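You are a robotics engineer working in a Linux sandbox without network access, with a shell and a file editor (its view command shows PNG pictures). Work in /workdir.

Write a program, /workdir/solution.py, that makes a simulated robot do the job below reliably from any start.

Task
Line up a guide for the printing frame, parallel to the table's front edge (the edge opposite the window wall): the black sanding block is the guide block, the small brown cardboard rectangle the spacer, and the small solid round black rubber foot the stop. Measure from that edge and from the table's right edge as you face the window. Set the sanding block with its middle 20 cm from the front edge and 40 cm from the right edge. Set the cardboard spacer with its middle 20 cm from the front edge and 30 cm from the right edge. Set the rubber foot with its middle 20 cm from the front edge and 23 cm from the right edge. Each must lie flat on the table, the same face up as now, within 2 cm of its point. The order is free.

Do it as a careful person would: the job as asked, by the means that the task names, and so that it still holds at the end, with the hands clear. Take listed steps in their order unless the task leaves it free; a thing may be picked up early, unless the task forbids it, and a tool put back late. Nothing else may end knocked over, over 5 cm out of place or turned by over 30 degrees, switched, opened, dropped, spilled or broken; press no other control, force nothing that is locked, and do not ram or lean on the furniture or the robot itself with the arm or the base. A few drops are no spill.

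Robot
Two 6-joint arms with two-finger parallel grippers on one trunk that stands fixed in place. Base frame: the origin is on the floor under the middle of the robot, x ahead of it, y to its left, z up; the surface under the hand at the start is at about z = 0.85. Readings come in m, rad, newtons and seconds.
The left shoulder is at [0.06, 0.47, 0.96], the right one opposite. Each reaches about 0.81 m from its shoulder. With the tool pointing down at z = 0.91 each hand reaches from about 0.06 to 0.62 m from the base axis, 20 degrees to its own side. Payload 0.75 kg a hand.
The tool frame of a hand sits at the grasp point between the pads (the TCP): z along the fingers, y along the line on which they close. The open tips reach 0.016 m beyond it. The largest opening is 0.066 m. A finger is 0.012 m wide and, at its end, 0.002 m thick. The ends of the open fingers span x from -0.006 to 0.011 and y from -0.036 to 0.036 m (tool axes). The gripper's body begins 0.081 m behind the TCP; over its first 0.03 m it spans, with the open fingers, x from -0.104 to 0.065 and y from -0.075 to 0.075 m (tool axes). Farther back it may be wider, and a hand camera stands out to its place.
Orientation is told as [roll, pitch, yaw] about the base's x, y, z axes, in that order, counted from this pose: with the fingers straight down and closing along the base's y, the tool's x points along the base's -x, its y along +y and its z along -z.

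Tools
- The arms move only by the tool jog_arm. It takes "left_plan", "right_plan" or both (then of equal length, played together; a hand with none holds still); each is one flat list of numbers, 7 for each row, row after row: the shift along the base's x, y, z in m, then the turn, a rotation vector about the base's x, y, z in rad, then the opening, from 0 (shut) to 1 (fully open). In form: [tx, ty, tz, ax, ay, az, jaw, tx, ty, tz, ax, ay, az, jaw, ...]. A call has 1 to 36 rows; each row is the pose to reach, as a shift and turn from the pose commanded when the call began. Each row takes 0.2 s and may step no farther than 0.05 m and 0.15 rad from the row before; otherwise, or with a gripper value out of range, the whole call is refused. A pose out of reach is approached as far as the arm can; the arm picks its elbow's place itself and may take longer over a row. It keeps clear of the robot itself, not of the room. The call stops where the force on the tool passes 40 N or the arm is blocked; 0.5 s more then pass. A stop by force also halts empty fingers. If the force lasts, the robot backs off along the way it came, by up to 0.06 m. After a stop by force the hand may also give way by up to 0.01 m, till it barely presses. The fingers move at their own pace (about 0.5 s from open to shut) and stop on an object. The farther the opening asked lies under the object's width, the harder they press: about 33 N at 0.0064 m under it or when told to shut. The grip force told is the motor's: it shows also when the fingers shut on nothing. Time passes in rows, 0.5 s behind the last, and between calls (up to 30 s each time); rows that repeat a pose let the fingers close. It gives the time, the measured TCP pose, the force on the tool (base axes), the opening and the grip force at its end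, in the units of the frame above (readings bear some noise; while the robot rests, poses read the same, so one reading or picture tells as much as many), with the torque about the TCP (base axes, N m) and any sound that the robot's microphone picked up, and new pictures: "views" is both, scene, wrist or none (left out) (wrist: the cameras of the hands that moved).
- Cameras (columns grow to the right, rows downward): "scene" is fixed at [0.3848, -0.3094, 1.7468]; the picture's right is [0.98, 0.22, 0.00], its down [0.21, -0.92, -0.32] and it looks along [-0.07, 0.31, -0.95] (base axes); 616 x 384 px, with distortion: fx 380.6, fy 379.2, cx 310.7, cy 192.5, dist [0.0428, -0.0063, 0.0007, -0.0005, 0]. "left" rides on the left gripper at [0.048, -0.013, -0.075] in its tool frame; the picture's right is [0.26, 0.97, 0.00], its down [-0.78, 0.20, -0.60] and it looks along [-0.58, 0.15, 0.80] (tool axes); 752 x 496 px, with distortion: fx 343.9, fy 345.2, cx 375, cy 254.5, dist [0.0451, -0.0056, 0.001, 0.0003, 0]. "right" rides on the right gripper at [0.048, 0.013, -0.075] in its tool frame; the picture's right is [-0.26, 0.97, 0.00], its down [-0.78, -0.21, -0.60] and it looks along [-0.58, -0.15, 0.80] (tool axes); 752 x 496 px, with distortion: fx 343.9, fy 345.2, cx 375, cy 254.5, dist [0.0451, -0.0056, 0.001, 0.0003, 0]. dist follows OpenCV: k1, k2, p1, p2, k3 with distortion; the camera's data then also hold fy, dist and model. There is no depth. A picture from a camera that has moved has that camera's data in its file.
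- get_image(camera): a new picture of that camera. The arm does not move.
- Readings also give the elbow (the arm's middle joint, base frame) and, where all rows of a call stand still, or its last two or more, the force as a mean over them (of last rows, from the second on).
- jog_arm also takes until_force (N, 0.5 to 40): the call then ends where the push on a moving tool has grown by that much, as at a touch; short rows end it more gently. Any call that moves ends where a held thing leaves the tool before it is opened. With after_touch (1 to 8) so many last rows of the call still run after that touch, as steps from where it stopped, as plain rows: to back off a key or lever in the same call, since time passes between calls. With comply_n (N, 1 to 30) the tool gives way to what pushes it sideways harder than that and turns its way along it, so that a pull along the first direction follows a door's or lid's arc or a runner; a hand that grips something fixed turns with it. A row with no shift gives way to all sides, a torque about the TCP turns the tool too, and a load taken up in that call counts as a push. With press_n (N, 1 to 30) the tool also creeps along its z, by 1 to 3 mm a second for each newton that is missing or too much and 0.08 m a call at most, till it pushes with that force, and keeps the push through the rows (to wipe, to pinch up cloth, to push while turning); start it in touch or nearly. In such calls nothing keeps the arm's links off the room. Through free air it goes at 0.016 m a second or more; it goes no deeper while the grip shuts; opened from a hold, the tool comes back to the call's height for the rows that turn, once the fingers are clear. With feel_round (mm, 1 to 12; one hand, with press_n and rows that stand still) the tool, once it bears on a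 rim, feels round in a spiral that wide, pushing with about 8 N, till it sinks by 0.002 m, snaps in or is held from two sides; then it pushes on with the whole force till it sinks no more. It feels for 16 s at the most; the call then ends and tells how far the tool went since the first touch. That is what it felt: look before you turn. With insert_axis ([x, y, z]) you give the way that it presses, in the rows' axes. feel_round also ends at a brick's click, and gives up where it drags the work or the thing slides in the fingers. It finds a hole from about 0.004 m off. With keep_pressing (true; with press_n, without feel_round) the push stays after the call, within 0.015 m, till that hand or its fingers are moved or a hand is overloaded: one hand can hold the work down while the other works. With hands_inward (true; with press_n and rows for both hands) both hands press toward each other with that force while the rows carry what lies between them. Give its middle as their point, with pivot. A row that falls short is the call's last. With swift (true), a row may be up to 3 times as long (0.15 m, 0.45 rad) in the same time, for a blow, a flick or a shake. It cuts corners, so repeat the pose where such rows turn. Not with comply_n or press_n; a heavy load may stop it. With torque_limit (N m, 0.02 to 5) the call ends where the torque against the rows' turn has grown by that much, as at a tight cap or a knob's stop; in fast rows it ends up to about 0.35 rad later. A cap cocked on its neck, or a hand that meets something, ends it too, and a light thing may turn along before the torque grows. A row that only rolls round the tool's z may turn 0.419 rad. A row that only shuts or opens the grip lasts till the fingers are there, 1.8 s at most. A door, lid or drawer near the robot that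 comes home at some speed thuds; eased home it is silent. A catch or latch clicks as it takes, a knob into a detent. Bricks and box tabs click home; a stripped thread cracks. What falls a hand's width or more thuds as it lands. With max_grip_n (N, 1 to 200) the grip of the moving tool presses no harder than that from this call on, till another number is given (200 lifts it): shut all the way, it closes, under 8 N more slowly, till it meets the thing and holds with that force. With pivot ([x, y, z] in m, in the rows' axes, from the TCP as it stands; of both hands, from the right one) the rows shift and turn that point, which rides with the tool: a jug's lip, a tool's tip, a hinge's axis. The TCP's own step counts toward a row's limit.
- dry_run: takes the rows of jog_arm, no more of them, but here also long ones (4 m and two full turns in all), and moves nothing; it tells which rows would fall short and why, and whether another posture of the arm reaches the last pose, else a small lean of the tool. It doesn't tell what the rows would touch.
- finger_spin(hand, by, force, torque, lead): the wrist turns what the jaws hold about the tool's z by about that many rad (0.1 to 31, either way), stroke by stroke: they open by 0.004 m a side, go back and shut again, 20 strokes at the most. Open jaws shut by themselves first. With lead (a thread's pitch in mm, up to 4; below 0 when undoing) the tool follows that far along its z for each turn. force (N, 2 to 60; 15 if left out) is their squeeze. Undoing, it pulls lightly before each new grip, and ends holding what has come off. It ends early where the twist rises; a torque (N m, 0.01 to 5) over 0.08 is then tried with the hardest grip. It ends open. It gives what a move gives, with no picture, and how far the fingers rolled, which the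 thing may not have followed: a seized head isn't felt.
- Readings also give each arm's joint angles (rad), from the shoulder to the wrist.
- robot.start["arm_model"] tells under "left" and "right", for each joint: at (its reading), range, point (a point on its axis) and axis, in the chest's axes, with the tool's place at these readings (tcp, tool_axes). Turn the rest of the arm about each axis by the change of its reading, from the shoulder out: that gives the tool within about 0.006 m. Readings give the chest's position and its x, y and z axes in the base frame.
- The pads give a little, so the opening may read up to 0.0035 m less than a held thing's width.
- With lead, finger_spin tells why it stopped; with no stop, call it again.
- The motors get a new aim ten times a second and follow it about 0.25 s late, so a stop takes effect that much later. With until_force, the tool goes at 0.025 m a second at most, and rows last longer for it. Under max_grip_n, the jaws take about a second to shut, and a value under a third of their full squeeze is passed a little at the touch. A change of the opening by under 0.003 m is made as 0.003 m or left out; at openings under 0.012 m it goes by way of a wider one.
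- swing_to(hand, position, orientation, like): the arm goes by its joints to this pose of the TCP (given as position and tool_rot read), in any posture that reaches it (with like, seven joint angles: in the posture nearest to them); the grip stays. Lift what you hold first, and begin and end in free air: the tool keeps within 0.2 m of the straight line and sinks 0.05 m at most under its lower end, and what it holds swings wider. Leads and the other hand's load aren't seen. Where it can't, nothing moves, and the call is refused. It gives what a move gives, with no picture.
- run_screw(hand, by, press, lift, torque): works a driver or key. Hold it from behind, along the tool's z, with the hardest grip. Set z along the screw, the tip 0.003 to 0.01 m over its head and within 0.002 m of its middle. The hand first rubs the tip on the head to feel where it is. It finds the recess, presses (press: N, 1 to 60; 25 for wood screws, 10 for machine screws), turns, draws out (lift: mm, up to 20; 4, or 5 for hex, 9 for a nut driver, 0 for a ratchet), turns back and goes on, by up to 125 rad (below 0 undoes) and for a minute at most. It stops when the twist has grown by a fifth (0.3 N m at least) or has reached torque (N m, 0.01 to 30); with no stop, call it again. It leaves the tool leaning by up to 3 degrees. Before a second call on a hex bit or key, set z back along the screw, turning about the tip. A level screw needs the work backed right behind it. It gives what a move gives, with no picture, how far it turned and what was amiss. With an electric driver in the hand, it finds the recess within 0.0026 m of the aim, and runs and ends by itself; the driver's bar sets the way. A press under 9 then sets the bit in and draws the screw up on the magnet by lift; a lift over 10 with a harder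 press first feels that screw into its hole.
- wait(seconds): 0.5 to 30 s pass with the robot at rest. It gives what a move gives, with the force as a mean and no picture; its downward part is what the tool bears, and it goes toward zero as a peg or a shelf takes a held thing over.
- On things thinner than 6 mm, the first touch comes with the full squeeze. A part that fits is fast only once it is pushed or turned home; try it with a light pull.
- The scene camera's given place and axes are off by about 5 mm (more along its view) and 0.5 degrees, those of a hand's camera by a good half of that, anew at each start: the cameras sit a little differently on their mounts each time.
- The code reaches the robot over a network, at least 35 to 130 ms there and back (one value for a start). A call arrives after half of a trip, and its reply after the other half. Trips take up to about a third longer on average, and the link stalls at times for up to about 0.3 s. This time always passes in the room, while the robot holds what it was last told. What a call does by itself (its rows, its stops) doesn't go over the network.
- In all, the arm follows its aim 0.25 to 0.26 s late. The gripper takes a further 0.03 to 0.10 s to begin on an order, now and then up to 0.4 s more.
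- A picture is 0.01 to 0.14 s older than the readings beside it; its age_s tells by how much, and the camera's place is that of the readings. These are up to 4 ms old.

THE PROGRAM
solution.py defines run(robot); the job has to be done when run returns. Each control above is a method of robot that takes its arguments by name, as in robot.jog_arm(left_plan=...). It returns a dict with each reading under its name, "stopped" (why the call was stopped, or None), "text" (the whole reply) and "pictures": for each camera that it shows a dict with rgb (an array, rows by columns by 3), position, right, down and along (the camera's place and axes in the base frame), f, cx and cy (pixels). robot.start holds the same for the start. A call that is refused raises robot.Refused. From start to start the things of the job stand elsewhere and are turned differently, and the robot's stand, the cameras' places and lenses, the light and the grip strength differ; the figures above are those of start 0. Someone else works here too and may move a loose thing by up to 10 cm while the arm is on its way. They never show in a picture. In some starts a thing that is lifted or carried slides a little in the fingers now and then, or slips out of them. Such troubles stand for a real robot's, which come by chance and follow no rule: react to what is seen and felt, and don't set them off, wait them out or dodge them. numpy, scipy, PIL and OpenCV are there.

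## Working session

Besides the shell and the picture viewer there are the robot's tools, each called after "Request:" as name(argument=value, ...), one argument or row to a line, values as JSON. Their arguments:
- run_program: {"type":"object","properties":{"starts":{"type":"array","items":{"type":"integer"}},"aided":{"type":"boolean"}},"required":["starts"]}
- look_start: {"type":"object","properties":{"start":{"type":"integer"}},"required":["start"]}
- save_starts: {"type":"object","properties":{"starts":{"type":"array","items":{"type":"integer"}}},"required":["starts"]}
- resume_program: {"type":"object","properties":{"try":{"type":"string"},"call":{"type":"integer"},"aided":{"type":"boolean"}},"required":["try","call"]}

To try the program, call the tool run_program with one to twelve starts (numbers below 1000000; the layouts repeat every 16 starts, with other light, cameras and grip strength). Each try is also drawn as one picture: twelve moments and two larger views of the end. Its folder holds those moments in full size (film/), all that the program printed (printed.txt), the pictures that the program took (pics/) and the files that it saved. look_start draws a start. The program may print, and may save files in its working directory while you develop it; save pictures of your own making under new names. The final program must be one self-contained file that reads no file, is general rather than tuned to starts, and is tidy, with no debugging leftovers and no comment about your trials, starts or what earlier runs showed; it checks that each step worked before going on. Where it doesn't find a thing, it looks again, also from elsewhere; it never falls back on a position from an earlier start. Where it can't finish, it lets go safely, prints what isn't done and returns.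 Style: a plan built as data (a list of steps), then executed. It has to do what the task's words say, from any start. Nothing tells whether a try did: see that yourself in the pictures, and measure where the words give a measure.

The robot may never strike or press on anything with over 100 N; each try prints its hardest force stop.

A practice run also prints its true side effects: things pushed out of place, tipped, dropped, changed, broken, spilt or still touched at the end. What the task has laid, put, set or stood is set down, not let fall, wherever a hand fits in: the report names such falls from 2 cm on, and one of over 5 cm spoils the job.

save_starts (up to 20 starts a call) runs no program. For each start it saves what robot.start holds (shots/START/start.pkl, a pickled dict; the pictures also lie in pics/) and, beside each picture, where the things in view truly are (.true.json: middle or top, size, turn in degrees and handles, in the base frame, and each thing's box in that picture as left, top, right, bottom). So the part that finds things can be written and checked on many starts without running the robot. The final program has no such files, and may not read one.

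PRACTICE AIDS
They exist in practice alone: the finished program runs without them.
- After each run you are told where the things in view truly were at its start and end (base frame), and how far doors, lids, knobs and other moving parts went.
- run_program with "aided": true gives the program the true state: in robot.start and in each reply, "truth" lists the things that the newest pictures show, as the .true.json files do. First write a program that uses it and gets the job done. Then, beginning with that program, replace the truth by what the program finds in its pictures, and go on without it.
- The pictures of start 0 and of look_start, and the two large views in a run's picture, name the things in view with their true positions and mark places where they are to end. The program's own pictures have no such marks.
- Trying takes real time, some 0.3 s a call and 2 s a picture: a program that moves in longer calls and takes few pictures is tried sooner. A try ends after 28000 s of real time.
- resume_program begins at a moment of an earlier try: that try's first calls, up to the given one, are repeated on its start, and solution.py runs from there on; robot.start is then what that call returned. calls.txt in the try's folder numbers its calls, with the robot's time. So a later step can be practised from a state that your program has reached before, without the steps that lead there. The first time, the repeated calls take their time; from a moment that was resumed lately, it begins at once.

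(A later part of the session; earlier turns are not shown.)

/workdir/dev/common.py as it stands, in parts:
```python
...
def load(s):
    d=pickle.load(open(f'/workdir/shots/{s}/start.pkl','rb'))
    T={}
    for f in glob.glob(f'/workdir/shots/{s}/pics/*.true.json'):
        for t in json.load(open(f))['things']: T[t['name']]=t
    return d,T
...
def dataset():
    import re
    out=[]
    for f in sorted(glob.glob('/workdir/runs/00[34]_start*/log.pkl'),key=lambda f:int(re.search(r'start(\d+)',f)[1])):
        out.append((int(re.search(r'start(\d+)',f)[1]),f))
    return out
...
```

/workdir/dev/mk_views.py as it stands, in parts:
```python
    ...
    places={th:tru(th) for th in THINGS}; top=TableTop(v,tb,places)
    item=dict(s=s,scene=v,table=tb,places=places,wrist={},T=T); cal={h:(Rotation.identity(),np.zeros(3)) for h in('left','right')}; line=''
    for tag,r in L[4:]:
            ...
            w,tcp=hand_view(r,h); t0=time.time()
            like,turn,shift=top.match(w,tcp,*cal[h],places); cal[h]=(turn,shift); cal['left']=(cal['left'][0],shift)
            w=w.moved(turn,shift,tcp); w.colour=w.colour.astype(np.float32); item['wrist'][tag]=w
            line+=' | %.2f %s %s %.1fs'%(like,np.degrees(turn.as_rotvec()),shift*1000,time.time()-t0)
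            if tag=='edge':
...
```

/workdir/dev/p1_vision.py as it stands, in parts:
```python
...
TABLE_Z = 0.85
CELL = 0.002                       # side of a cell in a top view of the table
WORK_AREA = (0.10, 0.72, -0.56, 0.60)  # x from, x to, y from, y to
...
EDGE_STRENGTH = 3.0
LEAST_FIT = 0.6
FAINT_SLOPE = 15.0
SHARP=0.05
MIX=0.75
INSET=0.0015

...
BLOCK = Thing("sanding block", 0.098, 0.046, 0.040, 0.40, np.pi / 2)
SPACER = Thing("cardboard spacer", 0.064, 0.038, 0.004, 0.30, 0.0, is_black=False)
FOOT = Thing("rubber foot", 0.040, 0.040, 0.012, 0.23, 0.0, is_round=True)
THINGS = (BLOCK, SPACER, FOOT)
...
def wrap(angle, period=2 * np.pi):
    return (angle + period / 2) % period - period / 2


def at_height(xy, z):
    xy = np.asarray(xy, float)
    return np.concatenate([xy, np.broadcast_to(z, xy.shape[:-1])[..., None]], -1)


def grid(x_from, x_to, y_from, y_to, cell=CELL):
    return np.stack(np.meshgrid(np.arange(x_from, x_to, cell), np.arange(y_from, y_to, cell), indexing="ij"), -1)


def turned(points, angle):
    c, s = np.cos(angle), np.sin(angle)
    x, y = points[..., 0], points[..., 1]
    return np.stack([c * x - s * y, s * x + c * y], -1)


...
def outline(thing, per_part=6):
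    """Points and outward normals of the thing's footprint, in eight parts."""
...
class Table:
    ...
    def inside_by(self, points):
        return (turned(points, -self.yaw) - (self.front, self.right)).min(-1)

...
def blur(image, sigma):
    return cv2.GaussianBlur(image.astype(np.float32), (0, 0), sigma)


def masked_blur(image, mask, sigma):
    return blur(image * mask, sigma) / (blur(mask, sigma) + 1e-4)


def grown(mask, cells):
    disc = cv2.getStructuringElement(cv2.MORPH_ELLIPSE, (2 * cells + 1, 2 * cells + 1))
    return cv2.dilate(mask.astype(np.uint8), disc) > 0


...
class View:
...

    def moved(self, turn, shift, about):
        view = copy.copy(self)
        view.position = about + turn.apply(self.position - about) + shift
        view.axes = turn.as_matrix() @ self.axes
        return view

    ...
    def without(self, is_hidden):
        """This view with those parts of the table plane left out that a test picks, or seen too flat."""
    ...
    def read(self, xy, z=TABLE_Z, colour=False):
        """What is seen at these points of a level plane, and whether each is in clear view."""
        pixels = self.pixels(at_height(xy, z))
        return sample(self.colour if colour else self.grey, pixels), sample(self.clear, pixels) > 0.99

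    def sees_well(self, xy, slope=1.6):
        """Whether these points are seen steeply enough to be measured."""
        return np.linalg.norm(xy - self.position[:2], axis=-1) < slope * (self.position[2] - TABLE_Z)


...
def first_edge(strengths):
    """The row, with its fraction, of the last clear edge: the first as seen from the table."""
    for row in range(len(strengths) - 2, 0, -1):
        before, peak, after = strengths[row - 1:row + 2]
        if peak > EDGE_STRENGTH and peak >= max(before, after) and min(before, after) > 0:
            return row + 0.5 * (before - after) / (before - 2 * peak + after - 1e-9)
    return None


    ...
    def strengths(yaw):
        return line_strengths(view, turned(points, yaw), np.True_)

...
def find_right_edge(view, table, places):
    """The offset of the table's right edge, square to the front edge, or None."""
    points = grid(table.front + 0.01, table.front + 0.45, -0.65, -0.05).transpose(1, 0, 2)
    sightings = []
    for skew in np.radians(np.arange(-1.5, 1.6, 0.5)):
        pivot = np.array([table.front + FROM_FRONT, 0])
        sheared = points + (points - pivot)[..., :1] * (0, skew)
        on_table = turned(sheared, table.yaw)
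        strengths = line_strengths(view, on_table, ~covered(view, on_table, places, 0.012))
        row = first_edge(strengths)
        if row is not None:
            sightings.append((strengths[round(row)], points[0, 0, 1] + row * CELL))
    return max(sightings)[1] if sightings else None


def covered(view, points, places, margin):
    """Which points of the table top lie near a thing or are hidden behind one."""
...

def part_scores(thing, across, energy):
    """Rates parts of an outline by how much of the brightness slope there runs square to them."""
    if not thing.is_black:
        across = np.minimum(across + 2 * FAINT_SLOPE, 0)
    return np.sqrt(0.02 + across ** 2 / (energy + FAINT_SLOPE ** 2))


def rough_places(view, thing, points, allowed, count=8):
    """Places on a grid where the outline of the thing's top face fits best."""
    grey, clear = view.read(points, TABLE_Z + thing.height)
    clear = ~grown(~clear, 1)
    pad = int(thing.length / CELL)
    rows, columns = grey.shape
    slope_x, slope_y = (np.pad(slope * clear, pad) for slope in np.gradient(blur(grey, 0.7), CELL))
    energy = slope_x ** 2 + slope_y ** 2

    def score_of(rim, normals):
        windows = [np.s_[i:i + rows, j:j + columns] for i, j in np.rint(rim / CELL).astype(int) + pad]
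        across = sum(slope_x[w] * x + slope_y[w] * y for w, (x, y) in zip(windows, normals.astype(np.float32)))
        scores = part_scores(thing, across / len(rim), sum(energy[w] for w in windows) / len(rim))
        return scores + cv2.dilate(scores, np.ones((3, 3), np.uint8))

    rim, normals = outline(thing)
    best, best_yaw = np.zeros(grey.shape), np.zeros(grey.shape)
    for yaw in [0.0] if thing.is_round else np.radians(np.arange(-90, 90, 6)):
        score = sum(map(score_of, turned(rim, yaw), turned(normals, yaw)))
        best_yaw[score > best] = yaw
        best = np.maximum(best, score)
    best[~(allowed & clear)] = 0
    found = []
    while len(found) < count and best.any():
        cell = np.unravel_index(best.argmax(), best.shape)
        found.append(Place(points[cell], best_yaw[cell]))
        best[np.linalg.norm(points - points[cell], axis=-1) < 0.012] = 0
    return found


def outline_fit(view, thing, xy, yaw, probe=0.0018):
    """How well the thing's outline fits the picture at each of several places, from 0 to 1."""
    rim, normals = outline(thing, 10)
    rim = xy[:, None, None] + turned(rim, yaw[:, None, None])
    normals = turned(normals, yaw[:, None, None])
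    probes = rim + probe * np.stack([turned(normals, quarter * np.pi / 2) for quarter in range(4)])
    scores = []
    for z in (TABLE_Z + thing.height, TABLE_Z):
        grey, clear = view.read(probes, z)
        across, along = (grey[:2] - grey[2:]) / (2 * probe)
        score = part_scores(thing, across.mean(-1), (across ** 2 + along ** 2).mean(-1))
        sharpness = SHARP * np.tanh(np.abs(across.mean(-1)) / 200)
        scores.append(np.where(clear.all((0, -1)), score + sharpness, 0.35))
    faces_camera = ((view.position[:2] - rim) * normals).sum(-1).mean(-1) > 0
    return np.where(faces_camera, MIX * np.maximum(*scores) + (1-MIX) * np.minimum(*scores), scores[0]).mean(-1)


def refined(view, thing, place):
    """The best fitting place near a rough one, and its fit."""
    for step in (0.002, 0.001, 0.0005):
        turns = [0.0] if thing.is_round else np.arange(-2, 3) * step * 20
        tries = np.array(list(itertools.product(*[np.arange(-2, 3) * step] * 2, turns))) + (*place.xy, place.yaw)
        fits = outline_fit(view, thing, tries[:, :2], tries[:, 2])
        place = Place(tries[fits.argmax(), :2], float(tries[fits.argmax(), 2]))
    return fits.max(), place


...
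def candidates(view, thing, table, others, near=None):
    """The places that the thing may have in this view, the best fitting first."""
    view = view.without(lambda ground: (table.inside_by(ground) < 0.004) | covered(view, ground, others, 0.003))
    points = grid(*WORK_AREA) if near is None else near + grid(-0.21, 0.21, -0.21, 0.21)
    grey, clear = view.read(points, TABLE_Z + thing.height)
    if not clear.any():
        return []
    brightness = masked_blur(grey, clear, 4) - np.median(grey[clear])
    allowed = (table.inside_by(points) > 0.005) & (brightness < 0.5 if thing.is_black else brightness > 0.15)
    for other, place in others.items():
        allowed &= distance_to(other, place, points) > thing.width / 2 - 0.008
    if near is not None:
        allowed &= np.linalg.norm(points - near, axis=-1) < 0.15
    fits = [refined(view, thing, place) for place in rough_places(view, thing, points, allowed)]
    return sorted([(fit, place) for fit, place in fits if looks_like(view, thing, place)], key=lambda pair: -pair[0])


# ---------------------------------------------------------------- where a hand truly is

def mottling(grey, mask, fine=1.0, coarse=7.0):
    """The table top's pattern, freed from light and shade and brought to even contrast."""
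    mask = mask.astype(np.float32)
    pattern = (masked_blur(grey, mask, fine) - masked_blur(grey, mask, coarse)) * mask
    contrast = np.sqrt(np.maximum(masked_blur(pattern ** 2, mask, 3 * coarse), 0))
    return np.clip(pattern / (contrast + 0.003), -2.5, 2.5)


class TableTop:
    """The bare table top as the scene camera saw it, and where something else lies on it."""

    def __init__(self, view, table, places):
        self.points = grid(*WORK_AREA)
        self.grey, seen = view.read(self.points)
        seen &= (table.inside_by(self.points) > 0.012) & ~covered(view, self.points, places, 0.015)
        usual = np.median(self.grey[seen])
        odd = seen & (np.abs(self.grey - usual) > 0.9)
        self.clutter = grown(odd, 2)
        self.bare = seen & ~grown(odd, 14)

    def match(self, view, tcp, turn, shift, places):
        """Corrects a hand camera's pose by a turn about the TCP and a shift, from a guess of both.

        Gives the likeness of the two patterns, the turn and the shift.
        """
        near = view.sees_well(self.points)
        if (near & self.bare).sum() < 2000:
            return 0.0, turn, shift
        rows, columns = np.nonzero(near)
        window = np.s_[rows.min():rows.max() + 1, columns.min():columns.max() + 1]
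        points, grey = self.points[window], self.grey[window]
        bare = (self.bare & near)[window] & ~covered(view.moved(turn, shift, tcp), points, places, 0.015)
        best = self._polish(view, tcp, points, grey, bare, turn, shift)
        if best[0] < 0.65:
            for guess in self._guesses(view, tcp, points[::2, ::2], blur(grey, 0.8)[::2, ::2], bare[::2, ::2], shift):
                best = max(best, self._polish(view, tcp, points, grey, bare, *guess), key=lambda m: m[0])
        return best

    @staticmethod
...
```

```bash
cd /workdir; python3 - <<'E'
import sys,time; sys.path.insert(0,'/workdir/dev')
from common import *
from p1_vision import *
rows=[]
for s,tag in((6,'edge'),(5,'edge'),(6,'cardboard spacer'),(13,'cardboard spacer')):
    it=pickle.load(open(f'dev/view{s}.pkl','rb')); w=it['wrist'][tag]; top=TableTop(it['scene'],it['table'],it['places'])
    a=np.clip((w.grey-np.median(w.grey))*200+128,0,255); a=np.dstack([a,a,a*(0.5+0.5*w.clear)])
    near=w.sees_well(top.points); seen,clear=w.read(top.points); m=clear&near&top.bare&~covered(w,top.points,it['places'],0.015)
    r,c=np.nonzero(m); sl=np.s_[r.min():r.max(),c.min():c.max()]
    W=mottling(seen,m)[sl]; F=mottling(top.grey,m)[sl]
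    ims=[cv2.resize(a,(380,250))]+[cv2.resize(np.dstack([np.clip(x*50+128,0,255)]*3),(290,250)) for x in(W,F)]
    rows.append(np.hstack(ims))
cv2.imwrite('dev/a.png',np.vstack([np.hstack(rows[:2]),np.hstack(rows[2:])]).astype(np.uint8))
E
```

```text
(no output)
```

View /workdir/dev/a.png

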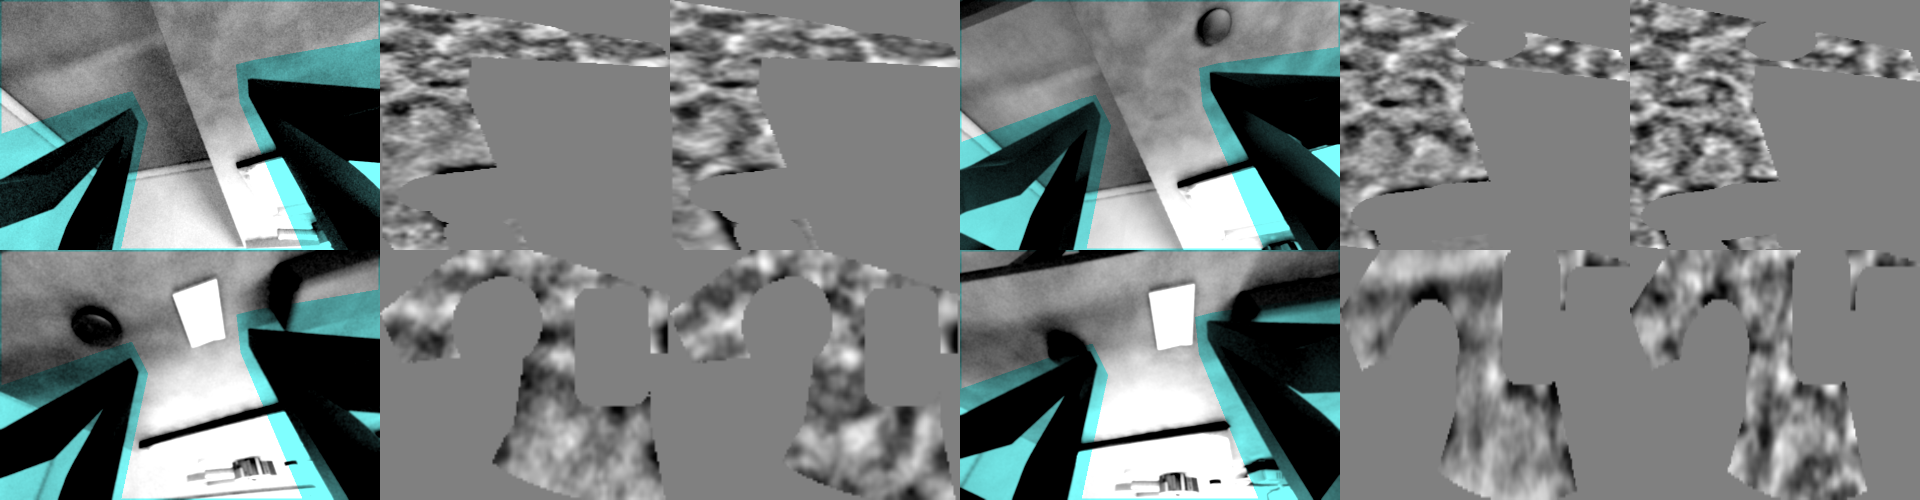

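```bash
cd /workdir; python3 - <<'E'
s=open('dev/p1_vision.py').read()
a=s.index("# ---------------------------------------------------------------- where a hand")
s=s[:a]+'''# ---------------------------------------------------------------- where a hand truly is

def mottling(grey, mask, fine=1.0, coarse=6.0):
    """The table top's pattern, freed from glare and shade and brought to even contrast."""
    x, y = np.meshgrid(*[np.linspace(-1, 1, n, dtype=np.float32) for n in grey.shape], indexing="ij")
    terms = np.stack([np.ones_like(x), x, y, x * x, x * y, y * y], -1)
    inside = terms[mask].astype(float)
    grey = grey - terms @ np.linalg.lstsq(inside.T @ inside, inside.T @ grey[mask], rcond=None)[0]
    pattern = (masked_blur(grey, mask, fine) - masked_blur(grey, mask, coarse)) * mask
    contrast = np.sqrt(np.maximum(masked_blur(pattern ** 2, mask, 3 * coarse), 0))
    return np.clip(pattern / (contrast + 0.003), -2.5, 2.5).astype(np.float32)


@dataclass(frozen=True, eq=False)
class Offset:
    """How a hand's true pose differs from its reading: a turn about the TCP and a shift."""
    turn: Rotation = Rotation.identity()
    shift: np.ndarray = (0.0, 0.0, 0.0)


class TableTop:
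    """The bare table top as the scene camera saw it, and where other things lie on it."""

    def __init__(self, view, table, places):
        self.points = grid(*WORK_AREA)
        colour, seen = view.read(self.points, colour=True)
        self.grey = colour.mean(-1)
        seen &= (table.inside_by(self.points) > 0.012) & ~covered(view, self.points, places, 0.012)
        bright = seen & (self.grey > np.median(self.grey[seen]) + 0.5)
        sharp = np.hypot(*np.gradient(self.grey)) > 0.15
        self.clutter = np.zeros(seen.shape, np.uint8)
        rims = cv2.findContours(grown(bright & sharp, 3).astype(np.uint8), cv2.RETR_EXTERNAL, cv2.CHAIN_APPROX_SIMPLE)[0]
        for rim in rims:
            if cv2.contourArea(rim) > 150:
                cv2.fillConvexPoly(self.clutter, cv2.convexHull(rim), 1)
        self.bare = seen & ~grown(self.clutter, 12)

    def match(self, view, tcp, guess, places, is_close):
        """The likeness of a hand camera's view to the table top, and the offset that gives it.

        A guess that is close is only polished and is trusted in part; else all offsets are tried.
        """
        near = view.sees_well(self.points, 1.8)
        if (near & self.bare).sum() < 2000:
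            return 0.0, guess
        rows, columns = np.nonzero(near)
        window = np.s_[rows.min():rows.max() + 1, columns.min():columns.max() + 1]
        points, grey = self.points[window], self.grey[window]
        bare = (self.bare & near)[window] & ~covered(view.moved(guess, tcp), points, places, 0.012)
        starts = [guess]
        if not is_close:
            starts += self._guesses(view, tcp, points[::2, ::2], blur(grey, 0.8)[::2, ::2], bare[::2, ::2], guess)
        spread = np.repeat((0.02, 0.004) if is_close else (0.1, 0.03), 3)
        matches = [self._polish(view, tcp, points, grey, bare, start, guess, spread) for start in starts]
        return max(matches, key=lambda match: match[0])

    @staticmethod
    def _guesses(view, tcp, points, grey, bare, guess, reach=10):
        known = np.pad(mottling(grey, bare, 0.7, 3.0), reach)
        guesses = []
        for angles in itertools.product(*[np.arange(-2, 3) * 0.05] * 2, np.arange(-2, 3) * 0.065):
            turn = Rotation.from_rotvec(angles)
            seen, clear = view.moved(Offset(turn, guess.shift), tcp).read(points)
            mask = clear & bare
            likeness = cv2.matchTemplate(known, mottling(seen, mask, 0.7, 3.0), cv2.TM_CCORR) / (mask.sum() + 200)
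            cell = np.array(np.unravel_index(likeness.argmax(), likeness.shape))
            guesses.append((likeness.max(), Offset(turn, guess.shift + at_height((cell - reach) * 2 * CELL, 0))))
        return [offset for _, offset in sorted(guesses, key=lambda pair: -pair[0])[:3]]

    @staticmethod
    def _polish(view, tcp, points, grey, bare, offset, guess, spread):
        for _ in range(25):
            moved = view.moved(offset, tcp)
            seen, clear = moved.read(points)
            mask = clear & bare
            ours, known = mottling(seen, mask), mottling(grey, mask)
            mask = ~grown(~mask, 1)
            if mask.sum() < 1500:
                return 0.0, guess
            slope = np.stack(np.gradient((ours + known) / 2, CELL), -1)[mask]
            spots = at_height(points[mask], TABLE_Z)
            rays = spots - moved.position
            by_shift = np.column_stack([slope, -(slope * rays[:, :2]).sum(1) / rays[:, 2]])
            jacobian = np.hstack([np.cross(spots - tcp - offset.shift, by_shift), by_shift])
            weighted = jacobian.T / (40 * (0.3 + blur((ours - known) ** 2, 4)[mask]))
            strayed = np.r_[(offset.turn * guess.turn.inv()).as_rotvec(), np.subtract(offset.shift, guess.shift)]
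            step = 1.5 * np.linalg.solve(weighted @ jacobian + np.diag(spread ** -2),
                                         weighted @ (ours - known)[mask] - strayed / spread ** 2)
            offset = Offset(Rotation.from_rotvec(step[:3]) * offset.turn, offset.shift + step[3:])
            if np.abs(step[:3]).max() < 3e-4:
                break
        if offset.turn.magnitude() > 0.25 or np.linalg.norm(offset.shift) > 0.06:
            return 0.0, guess
        return float(np.corrcoef(ours[mask], known[mask])[0, 1]), offset
'''
s=s.replace('''    def moved(self, turn, shift, about):
        view = copy.copy(self)
        view.position = about + turn.apply(self.position - about) + shift
        view.axes = turn.as_matrix() @ self.axes''','''    def moved(self, offset, tcp):
        view = copy.copy(self)
        view.position = tcp + offset.turn.apply(self.position - tcp) + offset.shift
        view.axes = offset.turn.as_matrix() @ self.axes''')
s=s.replace("if peak > EDGE_STRENGTH and peak >= max(before, after) and min(before, after) > 0:","if peak > max(EDGE_STRENGTH, before, after, 2 * strengths[row + 4]) and strengths[row - 1:row + 5].all():").replace("range(len(strengths) - 2, 0, -1)","range(len(strengths) - 5, 0, -1)")
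s=s.replace("points = grid(table.front + 0.01, table.front + 0.45,","points = grid(table.front + 0.01, table.front + 0.32,")
open('dev/p1_vision.py','w').write(s)
s=open('dev/mk_views.py').read()
s=s.replace("cal={h:(Rotation.identity(),np.zeros(3)) for h in('left','right')}","cal={h:Offset() for h in('left','right')}")
s=s.replace("like,turn,shift=top.match(w,tcp,*cal[h],places); cal[h]=(turn,shift); cal['left']=(cal['left'][0],shift)","like,o=top.match(w,tcp,cal[h],places,tag in('rubber foot','cardboard spacer')); cal[h]=o; turn,shift=o.turn,np.array(o.shift)").replace("w.moved(turn,shift,tcp)","w.moved(o,tcp)")
s=s.replace("line+=' | %.2f %s %s %.1fs'%(like,np.degrees(turn.as_rotvec()),shift*1000,time.time()-t0)","line+=' | %.2f %s'%(like,np.degrees(turn.as_rotvec()))")
open('dev/mk_views.py','w').write(s)
E
python3 dev/mk_views.py | sed 's/  */ /g'
cat > dev/t3.py <<'E'
import sys,time; sys.path.insert(0,'/workdir/dev')
from common import *
from p1_vision import *
import p1_vision as V
np.set_printoptions(precision=2,suppress=True,linewidth=200)
for a in sys.argv[1:]:
    k,v=a.split('='); setattr(V,k,float(v))
R={}
for s,f in dataset():
    it=pickle.load(open(f'/workdir/dev/view{s}.pkl','rb')); P={th:[q for t,q in it['places'].items() if t.name==th.name][0] for th in THINGS}
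    for i,th in enumerate((SPACER,FOOT,BLOCK)):
        for kind,v in(('scene',it['scene']),('wrist',it['wrist'][th.name])):
            others={t:P[t] for t in ((SPACER,FOOT,BLOCK)[:i] if kind=='scene' else THINGS) if t!=th}
            c=candidates(v,th,it['table'],others,None if kind=='scene' else P[th].xy)
            good=[a for a in c if np.linalg.norm(a[1].xy-P[th].xy)<0.009]; bad=[a for a in c if np.linalg.norm(a[1].xy-P[th].xy)>=0.009]
            g=good[0] if good else (0,P[th]); b=bad[0][0] if bad else 0
            if g[0]-b<0.05: print('  !',s,th.name,kind,'%.2f %.2f'%(g[0],b),(bad[0][1].xy-P[th].xy)*1000 if bad else None)
            R.setdefault((th.name,kind),[]).append([g[0],b,g[0]-b,*(g[1].xy-P[th].xy)*1000,0 if th.is_round else np.degrees(wrap(g[1].yaw-P[th].yaw,np.pi))])
for k,r in R.items():
    r=np.array(r); print(k,'good min %.2f med %.2f bad max %.2f margin min %.2f'%(r[:,0].min(),np.median(r[:,0]),r[:,1].max(),r[:,2].min()),'err mean',r[:,3:].mean(0),'max',np.abs(r[:,3:]).max(0))
E
python3 dev/t3.py
```

```text
0 | 0.83 [-2.5 -1.7 2.1] edge -0.3 | 0.70 [-2.7 -1.2 2.7] | 0.50 [-2.5 -2. 2.6] | 0.76 [-1.7 2.2 -0.5]
1 | 0.93 [ 0.3 1.4 -0.9] edge 0.1 | 0.81 [ 0.1 1.6 -1.1] | 0.67 [ 0.2 1.2 -0.3] | 0.91 [-1.9 0.5 3.3]
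2 | 0.92 [-0.1 0.5 2.1] edge -0.2 | 0.76 [-0.6 0.5 2.2] | 0.56 [-1.1 0.7 2. ] | 0.91 [-4. 2.5 2.5]
3 | 0.94 [4.3 1.6 1.2] edge -0.4 | 0.83 [3.7 1.6 0. ] | 0.67 [2.6 2.5 0.4] | 0.91 [3.8 0.1 0.4]
4 | 0.94 [-1.5 -2. 1.6] edge -0.5 | 0.78 [-1. -1.8 2.2] | 0.62 [-0.8 -2.3 2.1] | 0.93 [ 0.8 2.1 -2.2]
5 | 0.90 [-0.5 0.2 -2.3] edge -0.5 | 0.80 [-1.1 0.3 -2.6] | 0.62 [-1.4 -0.5 -2.7] | 0.88 [-1.6 -1. 0.2]
6 | 0.89 [-4.3 -4.1 -3.1] edge -1.0 | 0.78 [-2.4 -5.1 -1.6] | 0.44 [-0.4 -5.1 -2. ] | 0.88 [ 3. -3.4 -2.1]
7 | 0.80 [ 0.4 -1.3 7.2] edge -0.1 | 0.79 [-0.2 -1.3 7.4] | 0.62 [-1.2 -1. 6.9] | 0.78 [-0.3 -0.4 -1.4]
8 | 0.92 [ 0.6 1.6 -3.6] edge -1.3 | 0.82 [ 0.2 1.4 -3.8] | 0.72 [ 0.4 1.8 -3.9] | 0.91 [ 0.1 2.1 -4.3]
9 | 0.86 [-2.9 -0.1 3.4] edge -0.1 | 0.83 [-4.4 -0.8 4.1] | 0.65 [-4.4 -2. 3.4] | 0.90 [ 1.6 -1. 4.3]
10 | 0.75 [ 2.3 -0.4 3.5] edge 0.1 | 0.79 [1.5 0.5 3.4] | 0.62 [0.5 0.4 3.4] | 0.85 [-2.6 2.3 0.3]
11 | 0.86 [ 1. -0.7 -1.9] edge -1.4 | 0.80 [ 0.2 -0.4 -1.9] | 0.63 [ 0.3 -0. -1.7] | 0.90 [-2.2 4.4 -1.1]
12 | 0.90 [1. 1.1 1.4] edge -0.5 | 0.79 [0.5 1. 1.1] | 0.70 [-0.3 1.4 1.2] | 0.87 [ 0.7 -1.5 2.2]
13 | 0.86 [-2.4 -1.4 5.9] edge -0.1 | 0.80 [-2. -2.2 6.2] | 0.61 [-2.7 -3.4 5.2] | 0.88 [-0.9 -0.5 2.8]
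14 | 0.91 [-2.5 1.1 2.5] edge -0.1 | 0.77 [-3.1 0.7 3.1] | 0.61 [-3.1 -0.2 2.7] | 0.92 [0.9 3.6 2.3]
15 | 0.82 [-0.8 0.7 -2.6] edge -1.0 | 0.77 [-1. 0.3 -2.4] | 0.54 [-1. 0. -2.] | 0.83 [0.9 3.7 2.5]
21 | 0.93 [-0.4 1.3 -1.6] edge 0.3 | 0.79 [-0.8 1. -1.7] | 0.58 [-1.1 0. -1.9] | 0.86 [-1.6 -0.3 0.5]
23 | 0.92 [-0.5 -1.1 7.7] edge -0.2 | 0.82 [-0.2 -1.2 8.1] | 0.62 [-1.4 -1.1 7.9] | 0.90 [-0.5 -0.9 -0.9]
25 | 0.88 [-3.1 0.3 2.4] edge 1.0 | 0.82 [-4.2 -0.3 3. ] | 0.60 [-4. -1.3 2.4] | 0.88 [ 1.5 -0.8 3.1]
26 | 0.88 [1.1 0.1 3.3] edge -0.0 | 0.87 [1.2 0.4 3.6] | 0.66 [0.3 0.6 3.6] | 0.92 [-2.8 2.2 0.6]
29 | 0.88 [-1.9 -2. 5.7] edge -0.9 | 0.81 [-1.9 -2.1 6.3] | 0.62 [-2.6 -3.2 5.2] | 0.88 [-1. -0.4 2.6]
31 | 0.91 [-0.9 1.4 -2.5] edge -0.6 | 0.83 [-1.2 0.8 -2.3] | 0.61 [-1.2 0.6 -2.1] | 0.91 [0.7 3.5 1.7]
  ! 0 sanding block wrist 0.67 0.72 [ 4.  12.5]
  ! 5 sanding block wrist 0.71 0.75 [ 1.  13.5]
  ! 9 sanding block wrist 0.74 0.75 [-3.5 12. ]
  ! 12 rubber foot scene 0.81 0.79 [ 5. -9.]
  ! 15 sanding block scene 0.00 0.00 None
  ! 21 sanding block wrist 0.71 0.73 [ 1.5 12.5]
  ! 25 sanding block wrist 0.74 0.74 [ 1.5 13.5]
('cardboard spacer', 'scene') good min 0.85 med 0.91 bad max 0.57 margin min 0.31 err mean [0.   0.   0.65] max [0.   0.   1.17]
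('cardboard spacer', 'wrist') good min 0.70 med 0.78 bad max 0.53 margin min 0.23 err mean [ 0.34 -0.27  0.79] max [1.5  1.   1.72]
('rubber foot', 'scene') good min 0.77 med 0.86 bad max 0.79 margin min 0.02 err mean [-0.37 -0.27  0.  ] max [3.03 7.16 0.  ]
('rubber foot', 'wrist') good min 0.82 med 0.87 bad max 0.77 margin min 0.09 err mean [-0.84  0.73  0.  ] max [2.5 5.5 0. ]
('sanding block', 'scene') good min 0.00 med 0.89 bad max 0.78 margin min 0.00 err mean [ 0.19  0.59 -0.57] max [2.   3.   2.29]
('sanding block', 'wrist') good min 0.67 med 0.92 bad max 0.75 margin min -0.05 err mean [1.66 2.34 0.08] max [4.   5.5  4.88]
```

```bash
cd /workdir; python3 - <<'E'
import sys,time; sys.path.insert(0,'/workdir/dev')
from common import *
from p1_vision import *
import p1_vision as V
V.INSET=0
offs=np.arange(-0.010,0.0101,0.0005); panels={}
for s,f in dataset():
    it=pickle.load(open(f'/workdir/dev/view{s}.pkl','rb')); P={th:[q for t,q in it['places'].items() if t.name==th.name][0] for th in THINGS}
    for th in(BLOCK,FOOT):
        for kind,v in(('scene',it['scene']),('wrist',it['wrist'][th.name])):
            rim,n=outline(th,10); rim=P[th].xy+turned(rim,P[th].yaw); n=turned(n,P[th].yaw)
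            tan=((v.position[:2]-rim)*n).sum(-1).mean(-1)/(v.position[2]-0.85)
            for z,nm in((0.85+th.height,'top'),(0.85,'bot')):
                g,c=v.read(rim+offs[:,None,None,None]*n,z); g=g.mean(-1)
                for k in range(8):
                    cls=('near ' if tan[k]>0.12 else 'far ' if tan[k]<-0.12 else 'mid ')+nm
                    if cls not in('far bot','mid bot') and c[:,k].all(): panels.setdefault((th.name[:6],kind,cls),[]).append(g[:,k]-g[:,k].mean())
ims=[]
for k in sorted(panels):
    im=np.full((220,230,3),255,np.uint8)
    for g in panels[k]: cv2.polylines(im,[np.stack([115+offs*11000,110-g*200],-1).astype(np.int32)],False,(170,170,170))
    cv2.polylines(im,[np.stack([115+offs*11000,110-np.median(panels[k],0)*200],-1).astype(np.int32)],False,(0,0,255),2)
    for o in range(-10,11,2): cv2.line(im,(115+11*o,210 if o else 0),(115+11*o,220),(0,0,0))
    cv2.putText(im,' '.join(k),(2,14),0,0.5,(255,0,0)); ims.append(im)
while len(ims)%8: ims.append(ims[0]*0)
cv2.imwrite('dev/a.png',np.vstack([np.hstack(ims[i:i+8]) for i in range(0,len(ims),8)]))
E
```

```text
(no output)
```

View /workdir/dev/a.png

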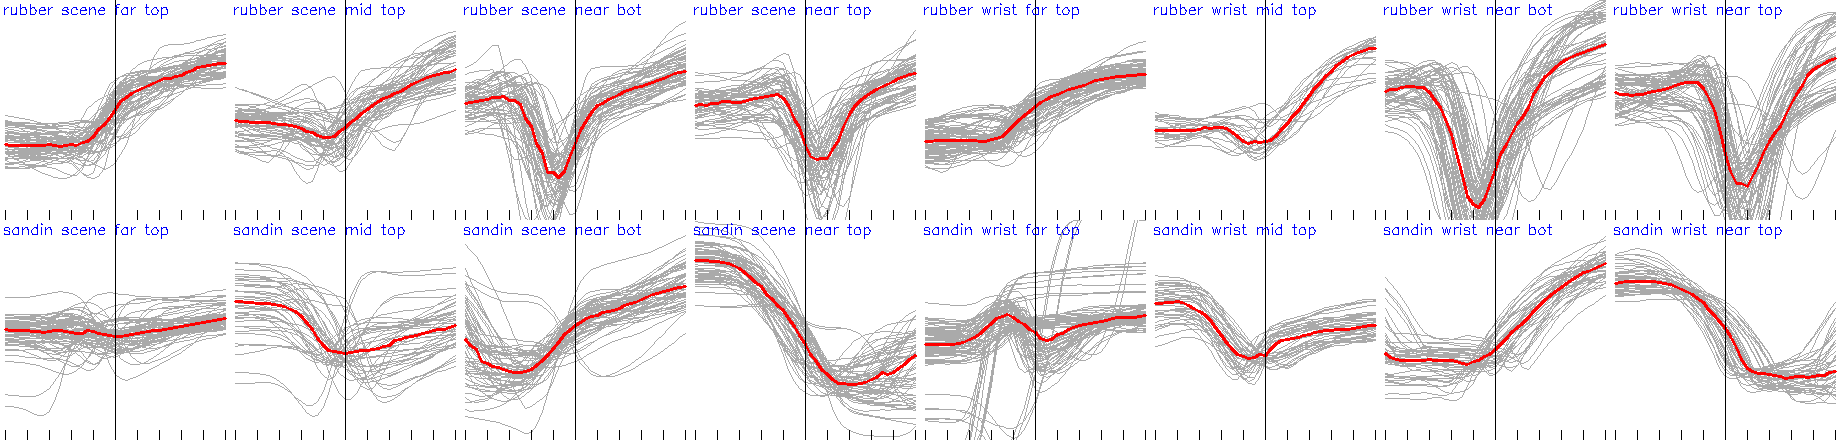

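```bash
cd /workdir; python3 - <<'E'
s=open('dev/p1_vision.py').read()
a=s.index("def part_scores"); b=s.index("def rough_places")
s=s[:a]+'''def part_scores(across, energy, sign):
    """Rates parts of an outline by how much of the brightness slope there runs square to them.

    sign tells whether it should get brighter outward (1), darker (-1) or either (0).
    """
    share = np.sqrt(0.02 + across ** 2 / (energy + FAINT_SLOPE ** 2))
    return np.where(across * sign < 0, WRONG * share, share)


def rim_sign(thing, steepness):
    """How the brightness changes outward over the top's rim, by how far its side faces the camera."""
    if not thing.is_black:
        return -1
    return np.where(steepness > 0.1, -1, np.where(steepness < -0.1, int(thing.is_round), 0))


'''+s[b:]
s=s.replace('''        scores = part_scores(thing, across / len(rim), sum(energy[w] for w in windows) / len(rim))
''','''        sign = rim_sign(thing, to_camera @ normals.mean(0).astype(np.float32))
        scores = part_scores(across / len(rim), sum(energy[w] for w in windows) / len(rim), sign).astype(np.float32)
''').replace('''    energy = slope_x ** 2 + slope_y ** 2
''','''    energy = slope_x ** 2 + slope_y ** 2
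    to_camera = ((view.position[:2] - points) / (view.position[2] - TABLE_Z)).astype(np.float32)
''')
a=s.index("    scores = []\n    for z in"); b=s.index("def refined")
s=s[:a]+'''    steepness = ((view.position[:2] - rim) * normals).sum(-1).mean(-1) / (view.position[2] - TABLE_Z)

    def scores(z, sign):
        grey, clear = view.read(probes, z)
        across, along = (grey[:2] - grey[2:]) / (2 * probe)
        square = part_scores(across.mean(-1), (across ** 2 + along ** 2).mean(-1), sign)
        sharp = 1 + SHARP * np.tanh(np.abs(across.mean(-1)) / 200)
        return np.where(clear.all((0, -1)), square * sharp, 0.35)

    top = scores(TABLE_Z + thing.height, rim_sign(thing, steepness))
    bottom = scores(TABLE_Z, 1 if thing.is_black else -1)
    return (top + MIX * np.clip(steepness / 0.15, 0, 1) * (bottom - top)).mean(-1)


'''+s[b:]
s=s.replace("MIX=0.75","MIX=0.4\nWRONG=0.4").replace("INSET=0.0015","INSET=0.001")
s=s.replace("view = view.without(lambda ground: (table.inside_by(ground) < 0.004) | covered(view, ground, others, 0.003))","taller = {other: place for other, place in others.items() if other.height > thing.height}\n    view = view.without(lambda ground: (table.inside_by(ground) < 0.004) | covered(view, ground, taller, 0.002))")
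open('dev/p1_vision.py','w').write(s)
E
(python3 dev/t3.py > /tmp/a.txt &  python3 dev/t3.py FAINT_SLOPE=10 SHARP=0.15 > /tmp/b.txt; wait); cat /tmp/a.txt; echo; cat /tmp/b.txt
```

```text
  ! 12 rubber foot scene 0.00 0.73 [ 4.5 -9. ]
('cardboard spacer', 'scene') good min 1.01 med 1.04 bad max 0.78 margin min 0.25 err mean [ 0.11 -0.02  0.79] max [0.5  0.5  1.72]
('cardboard spacer', 'wrist') good min 0.78 med 0.87 bad max 0.47 margin min 0.34 err mean [ 0.3  -0.36  0.81] max [1.   1.5  3.61]
('rubber foot', 'scene') good min 0.00 med 0.86 bad max 0.73 margin min -0.73 err mean [-0.65 -0.11  0.  ] max [3.88 6.16 0.  ]
('rubber foot', 'wrist') good min 0.78 med 0.86 bad max 0.66 margin min 0.13 err mean [-1.77  0.86  0.  ] max [4.5 3.5 0. ]
('sanding block', 'scene') good min 0.62 med 0.88 bad max 0.74 margin min 0.16 err mean [ 0.16  0.16 -0.65] max [2.88 4.58 1.9 ]
('sanding block', 'wrist') good min 0.86 med 0.91 bad max 0.76 margin min 0.12 err mean [2.3  2.25 0.39] max [4.   5.   2.84]

  ! 12 rubber foot scene 0.00 0.77 [ 4.5 -9. ]
('cardboard spacer', 'scene') good min 1.08 med 1.12 bad max 0.83 margin min 0.28 err mean [0.09 0.   0.76] max [0.5  0.5  1.72]
('cardboard spacer', 'wrist') good min 0.83 med 0.93 bad max 0.50 margin min 0.36 err mean [ 0.32 -0.3   0.71] max [1.   1.5  3.61]
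('rubber foot', 'scene') good min 0.00 med 0.90 bad max 0.77 margin min -0.77 err mean [-1.03  0.32  0.  ] max [3.88 6.16 0.  ]
('rubber foot', 'wrist') good min 0.82 med 0.90 bad max 0.71 margin min 0.13 err mean [-1.8   1.05  0.  ] max [4.5 5.  0. ]
('sanding block', 'scene') good min 0.70 med 0.93 bad max 0.79 margin min 0.15 err mean [-0.02  0.36 -0.52] max [2.5  3.65 1.99]
('sanding block', 'wrist') good min 0.91 med 0.95 bad max 0.82 margin min 0.11 err mean [2.07 2.2  0.42] max [4.5  5.   3.41]
```

```bash
cd /workdir; python3 - <<'E'
s=open('dev/p1_vision.py').read()
s=s.replace("return np.where(steepness > 0.1, -1, np.where(steepness < -0.1, int(thing.is_round), 0))","return np.where(steepness * thing.height > BAND, -1, int(thing.is_round))")
s=s.replace("np.clip(steepness / 0.15, 0, 1)","np.clip(steepness * thing.height / BAND, 0, 1)").replace("MIX=0.4\n","MIX=0.4\nBAND=0.003\n").replace("FAINT_SLOPE = 15.0","FAINT_SLOPE = 12.0").replace("SHARP=0.05","SHARP=0.1")
open('dev/p1_vision.py','w').write(s)
E
(python3 dev/t3.py > /tmp/a.txt &  python3 dev/t3.py BAND=0.002 > /tmp/b.txt; wait); grep -v spacer /tmp/a.txt; echo; grep -v spacer /tmp/b.txt
```

```text
  ! 1 rubber foot scene 0.74 0.77 [ -3.38 -16.16]
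  ! 1 rubber foot wrist 0.71 0.73 [ -0.5 -12. ]
  ! 6 rubber foot scene 0.69 0.69 [255.21 261.17]
  ! 12 rubber foot scene 0.65 0.78 [ 4.5 -9. ]
  ! 21 rubber foot wrist 0.72 0.68 [ -2.5 -10. ]
  ! 23 rubber foot scene 0.73 0.72 [ -0.31 -11.3 ]
('rubber foot', 'scene') good min 0.65 med 0.79 bad max 0.78 margin min -0.13 err mean [-0.74 -1.7   0.  ] max [5.88 7.33 0.  ]
('rubber foot', 'wrist') good min 0.71 med 0.77 bad max 0.73 margin min -0.02 err mean [-0.5  -1.55  0.  ] max [5.5 6.  0. ]
('sanding block', 'scene') good min 0.67 med 0.90 bad max 0.77 margin min 0.15 err mean [-0.11  0.3  -0.37] max [2.5  3.65 2.56]
('sanding block', 'wrist') good min 0.89 med 0.93 bad max 0.80 margin min 0.11 err mean [2.09 2.23 0.42] max [5.   5.   3.41]

  ! 1 rubber foot wrist 0.75 0.73 [ -4. -16.]
  ! 12 rubber foot scene 0.65 0.77 [ 4.5 -9. ]
  ! 21 rubber foot wrist 0.75 0.70 [ -2.5 -10. ]
('rubber foot', 'scene') good min 0.65 med 0.84 bad max 0.77 margin min -0.13 err mean [-0.97 -0.04  0.  ] max [3.88 6.16 0.  ]
('rubber foot', 'wrist') good min 0.74 med 0.81 bad max 0.73 margin min 0.02 err mean [-1.57  0.8   0.  ] max [5.5 5.  0. ]
('sanding block', 'scene') good min 0.67 med 0.90 bad max 0.77 margin min 0.14 err mean [-0.11  0.27 -0.4 ] max [2.5  3.65 2.56]
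('sanding block', 'wrist') good min 0.89 med 0.93 bad max 0.80 margin min 0.13 err mean [2.39 2.23 0.39] max [5.   5.   2.84]
```

```bash
cd /workdir; python3 - <<'E'
import sys,time; sys.path.insert(0,'/workdir/dev')
from common import *
from p1_vision import *
A=[];B=[]
for s in (0,1,6,7,10,12,15,21,23,25):
    it=pickle.load(open(f'/workdir/dev/view{s}.pkl','rb')); P=[q for t,q in it['places'].items() if t.name==FOOT.name][0]
    for L,v in((A,it['scene']),(B,it['wrist'][FOOT.name])):
        c,_=v.read(P.xy+grid(-.04,.04,-.04,.04,0.00045),0.856,colour=True); im=np.clip((c-np.median(c))*230+150,0,255).astype(np.uint8)[::-1,::-1].copy()
        for a in np.arange(0,6.28,0.5): cv2.circle(im,(int(89+44*np.cos(a)),int(89+44*np.sin(a))),0,(255,0,0))
        cv2.putText(im,str(s),(2,14),0,0.5,(0,255,0)); L.append(im)
cv2.imwrite('dev/a.png',np.vstack([np.hstack(A),np.hstack(B)])[...,::-1])
E
```

```text
(no output)
```

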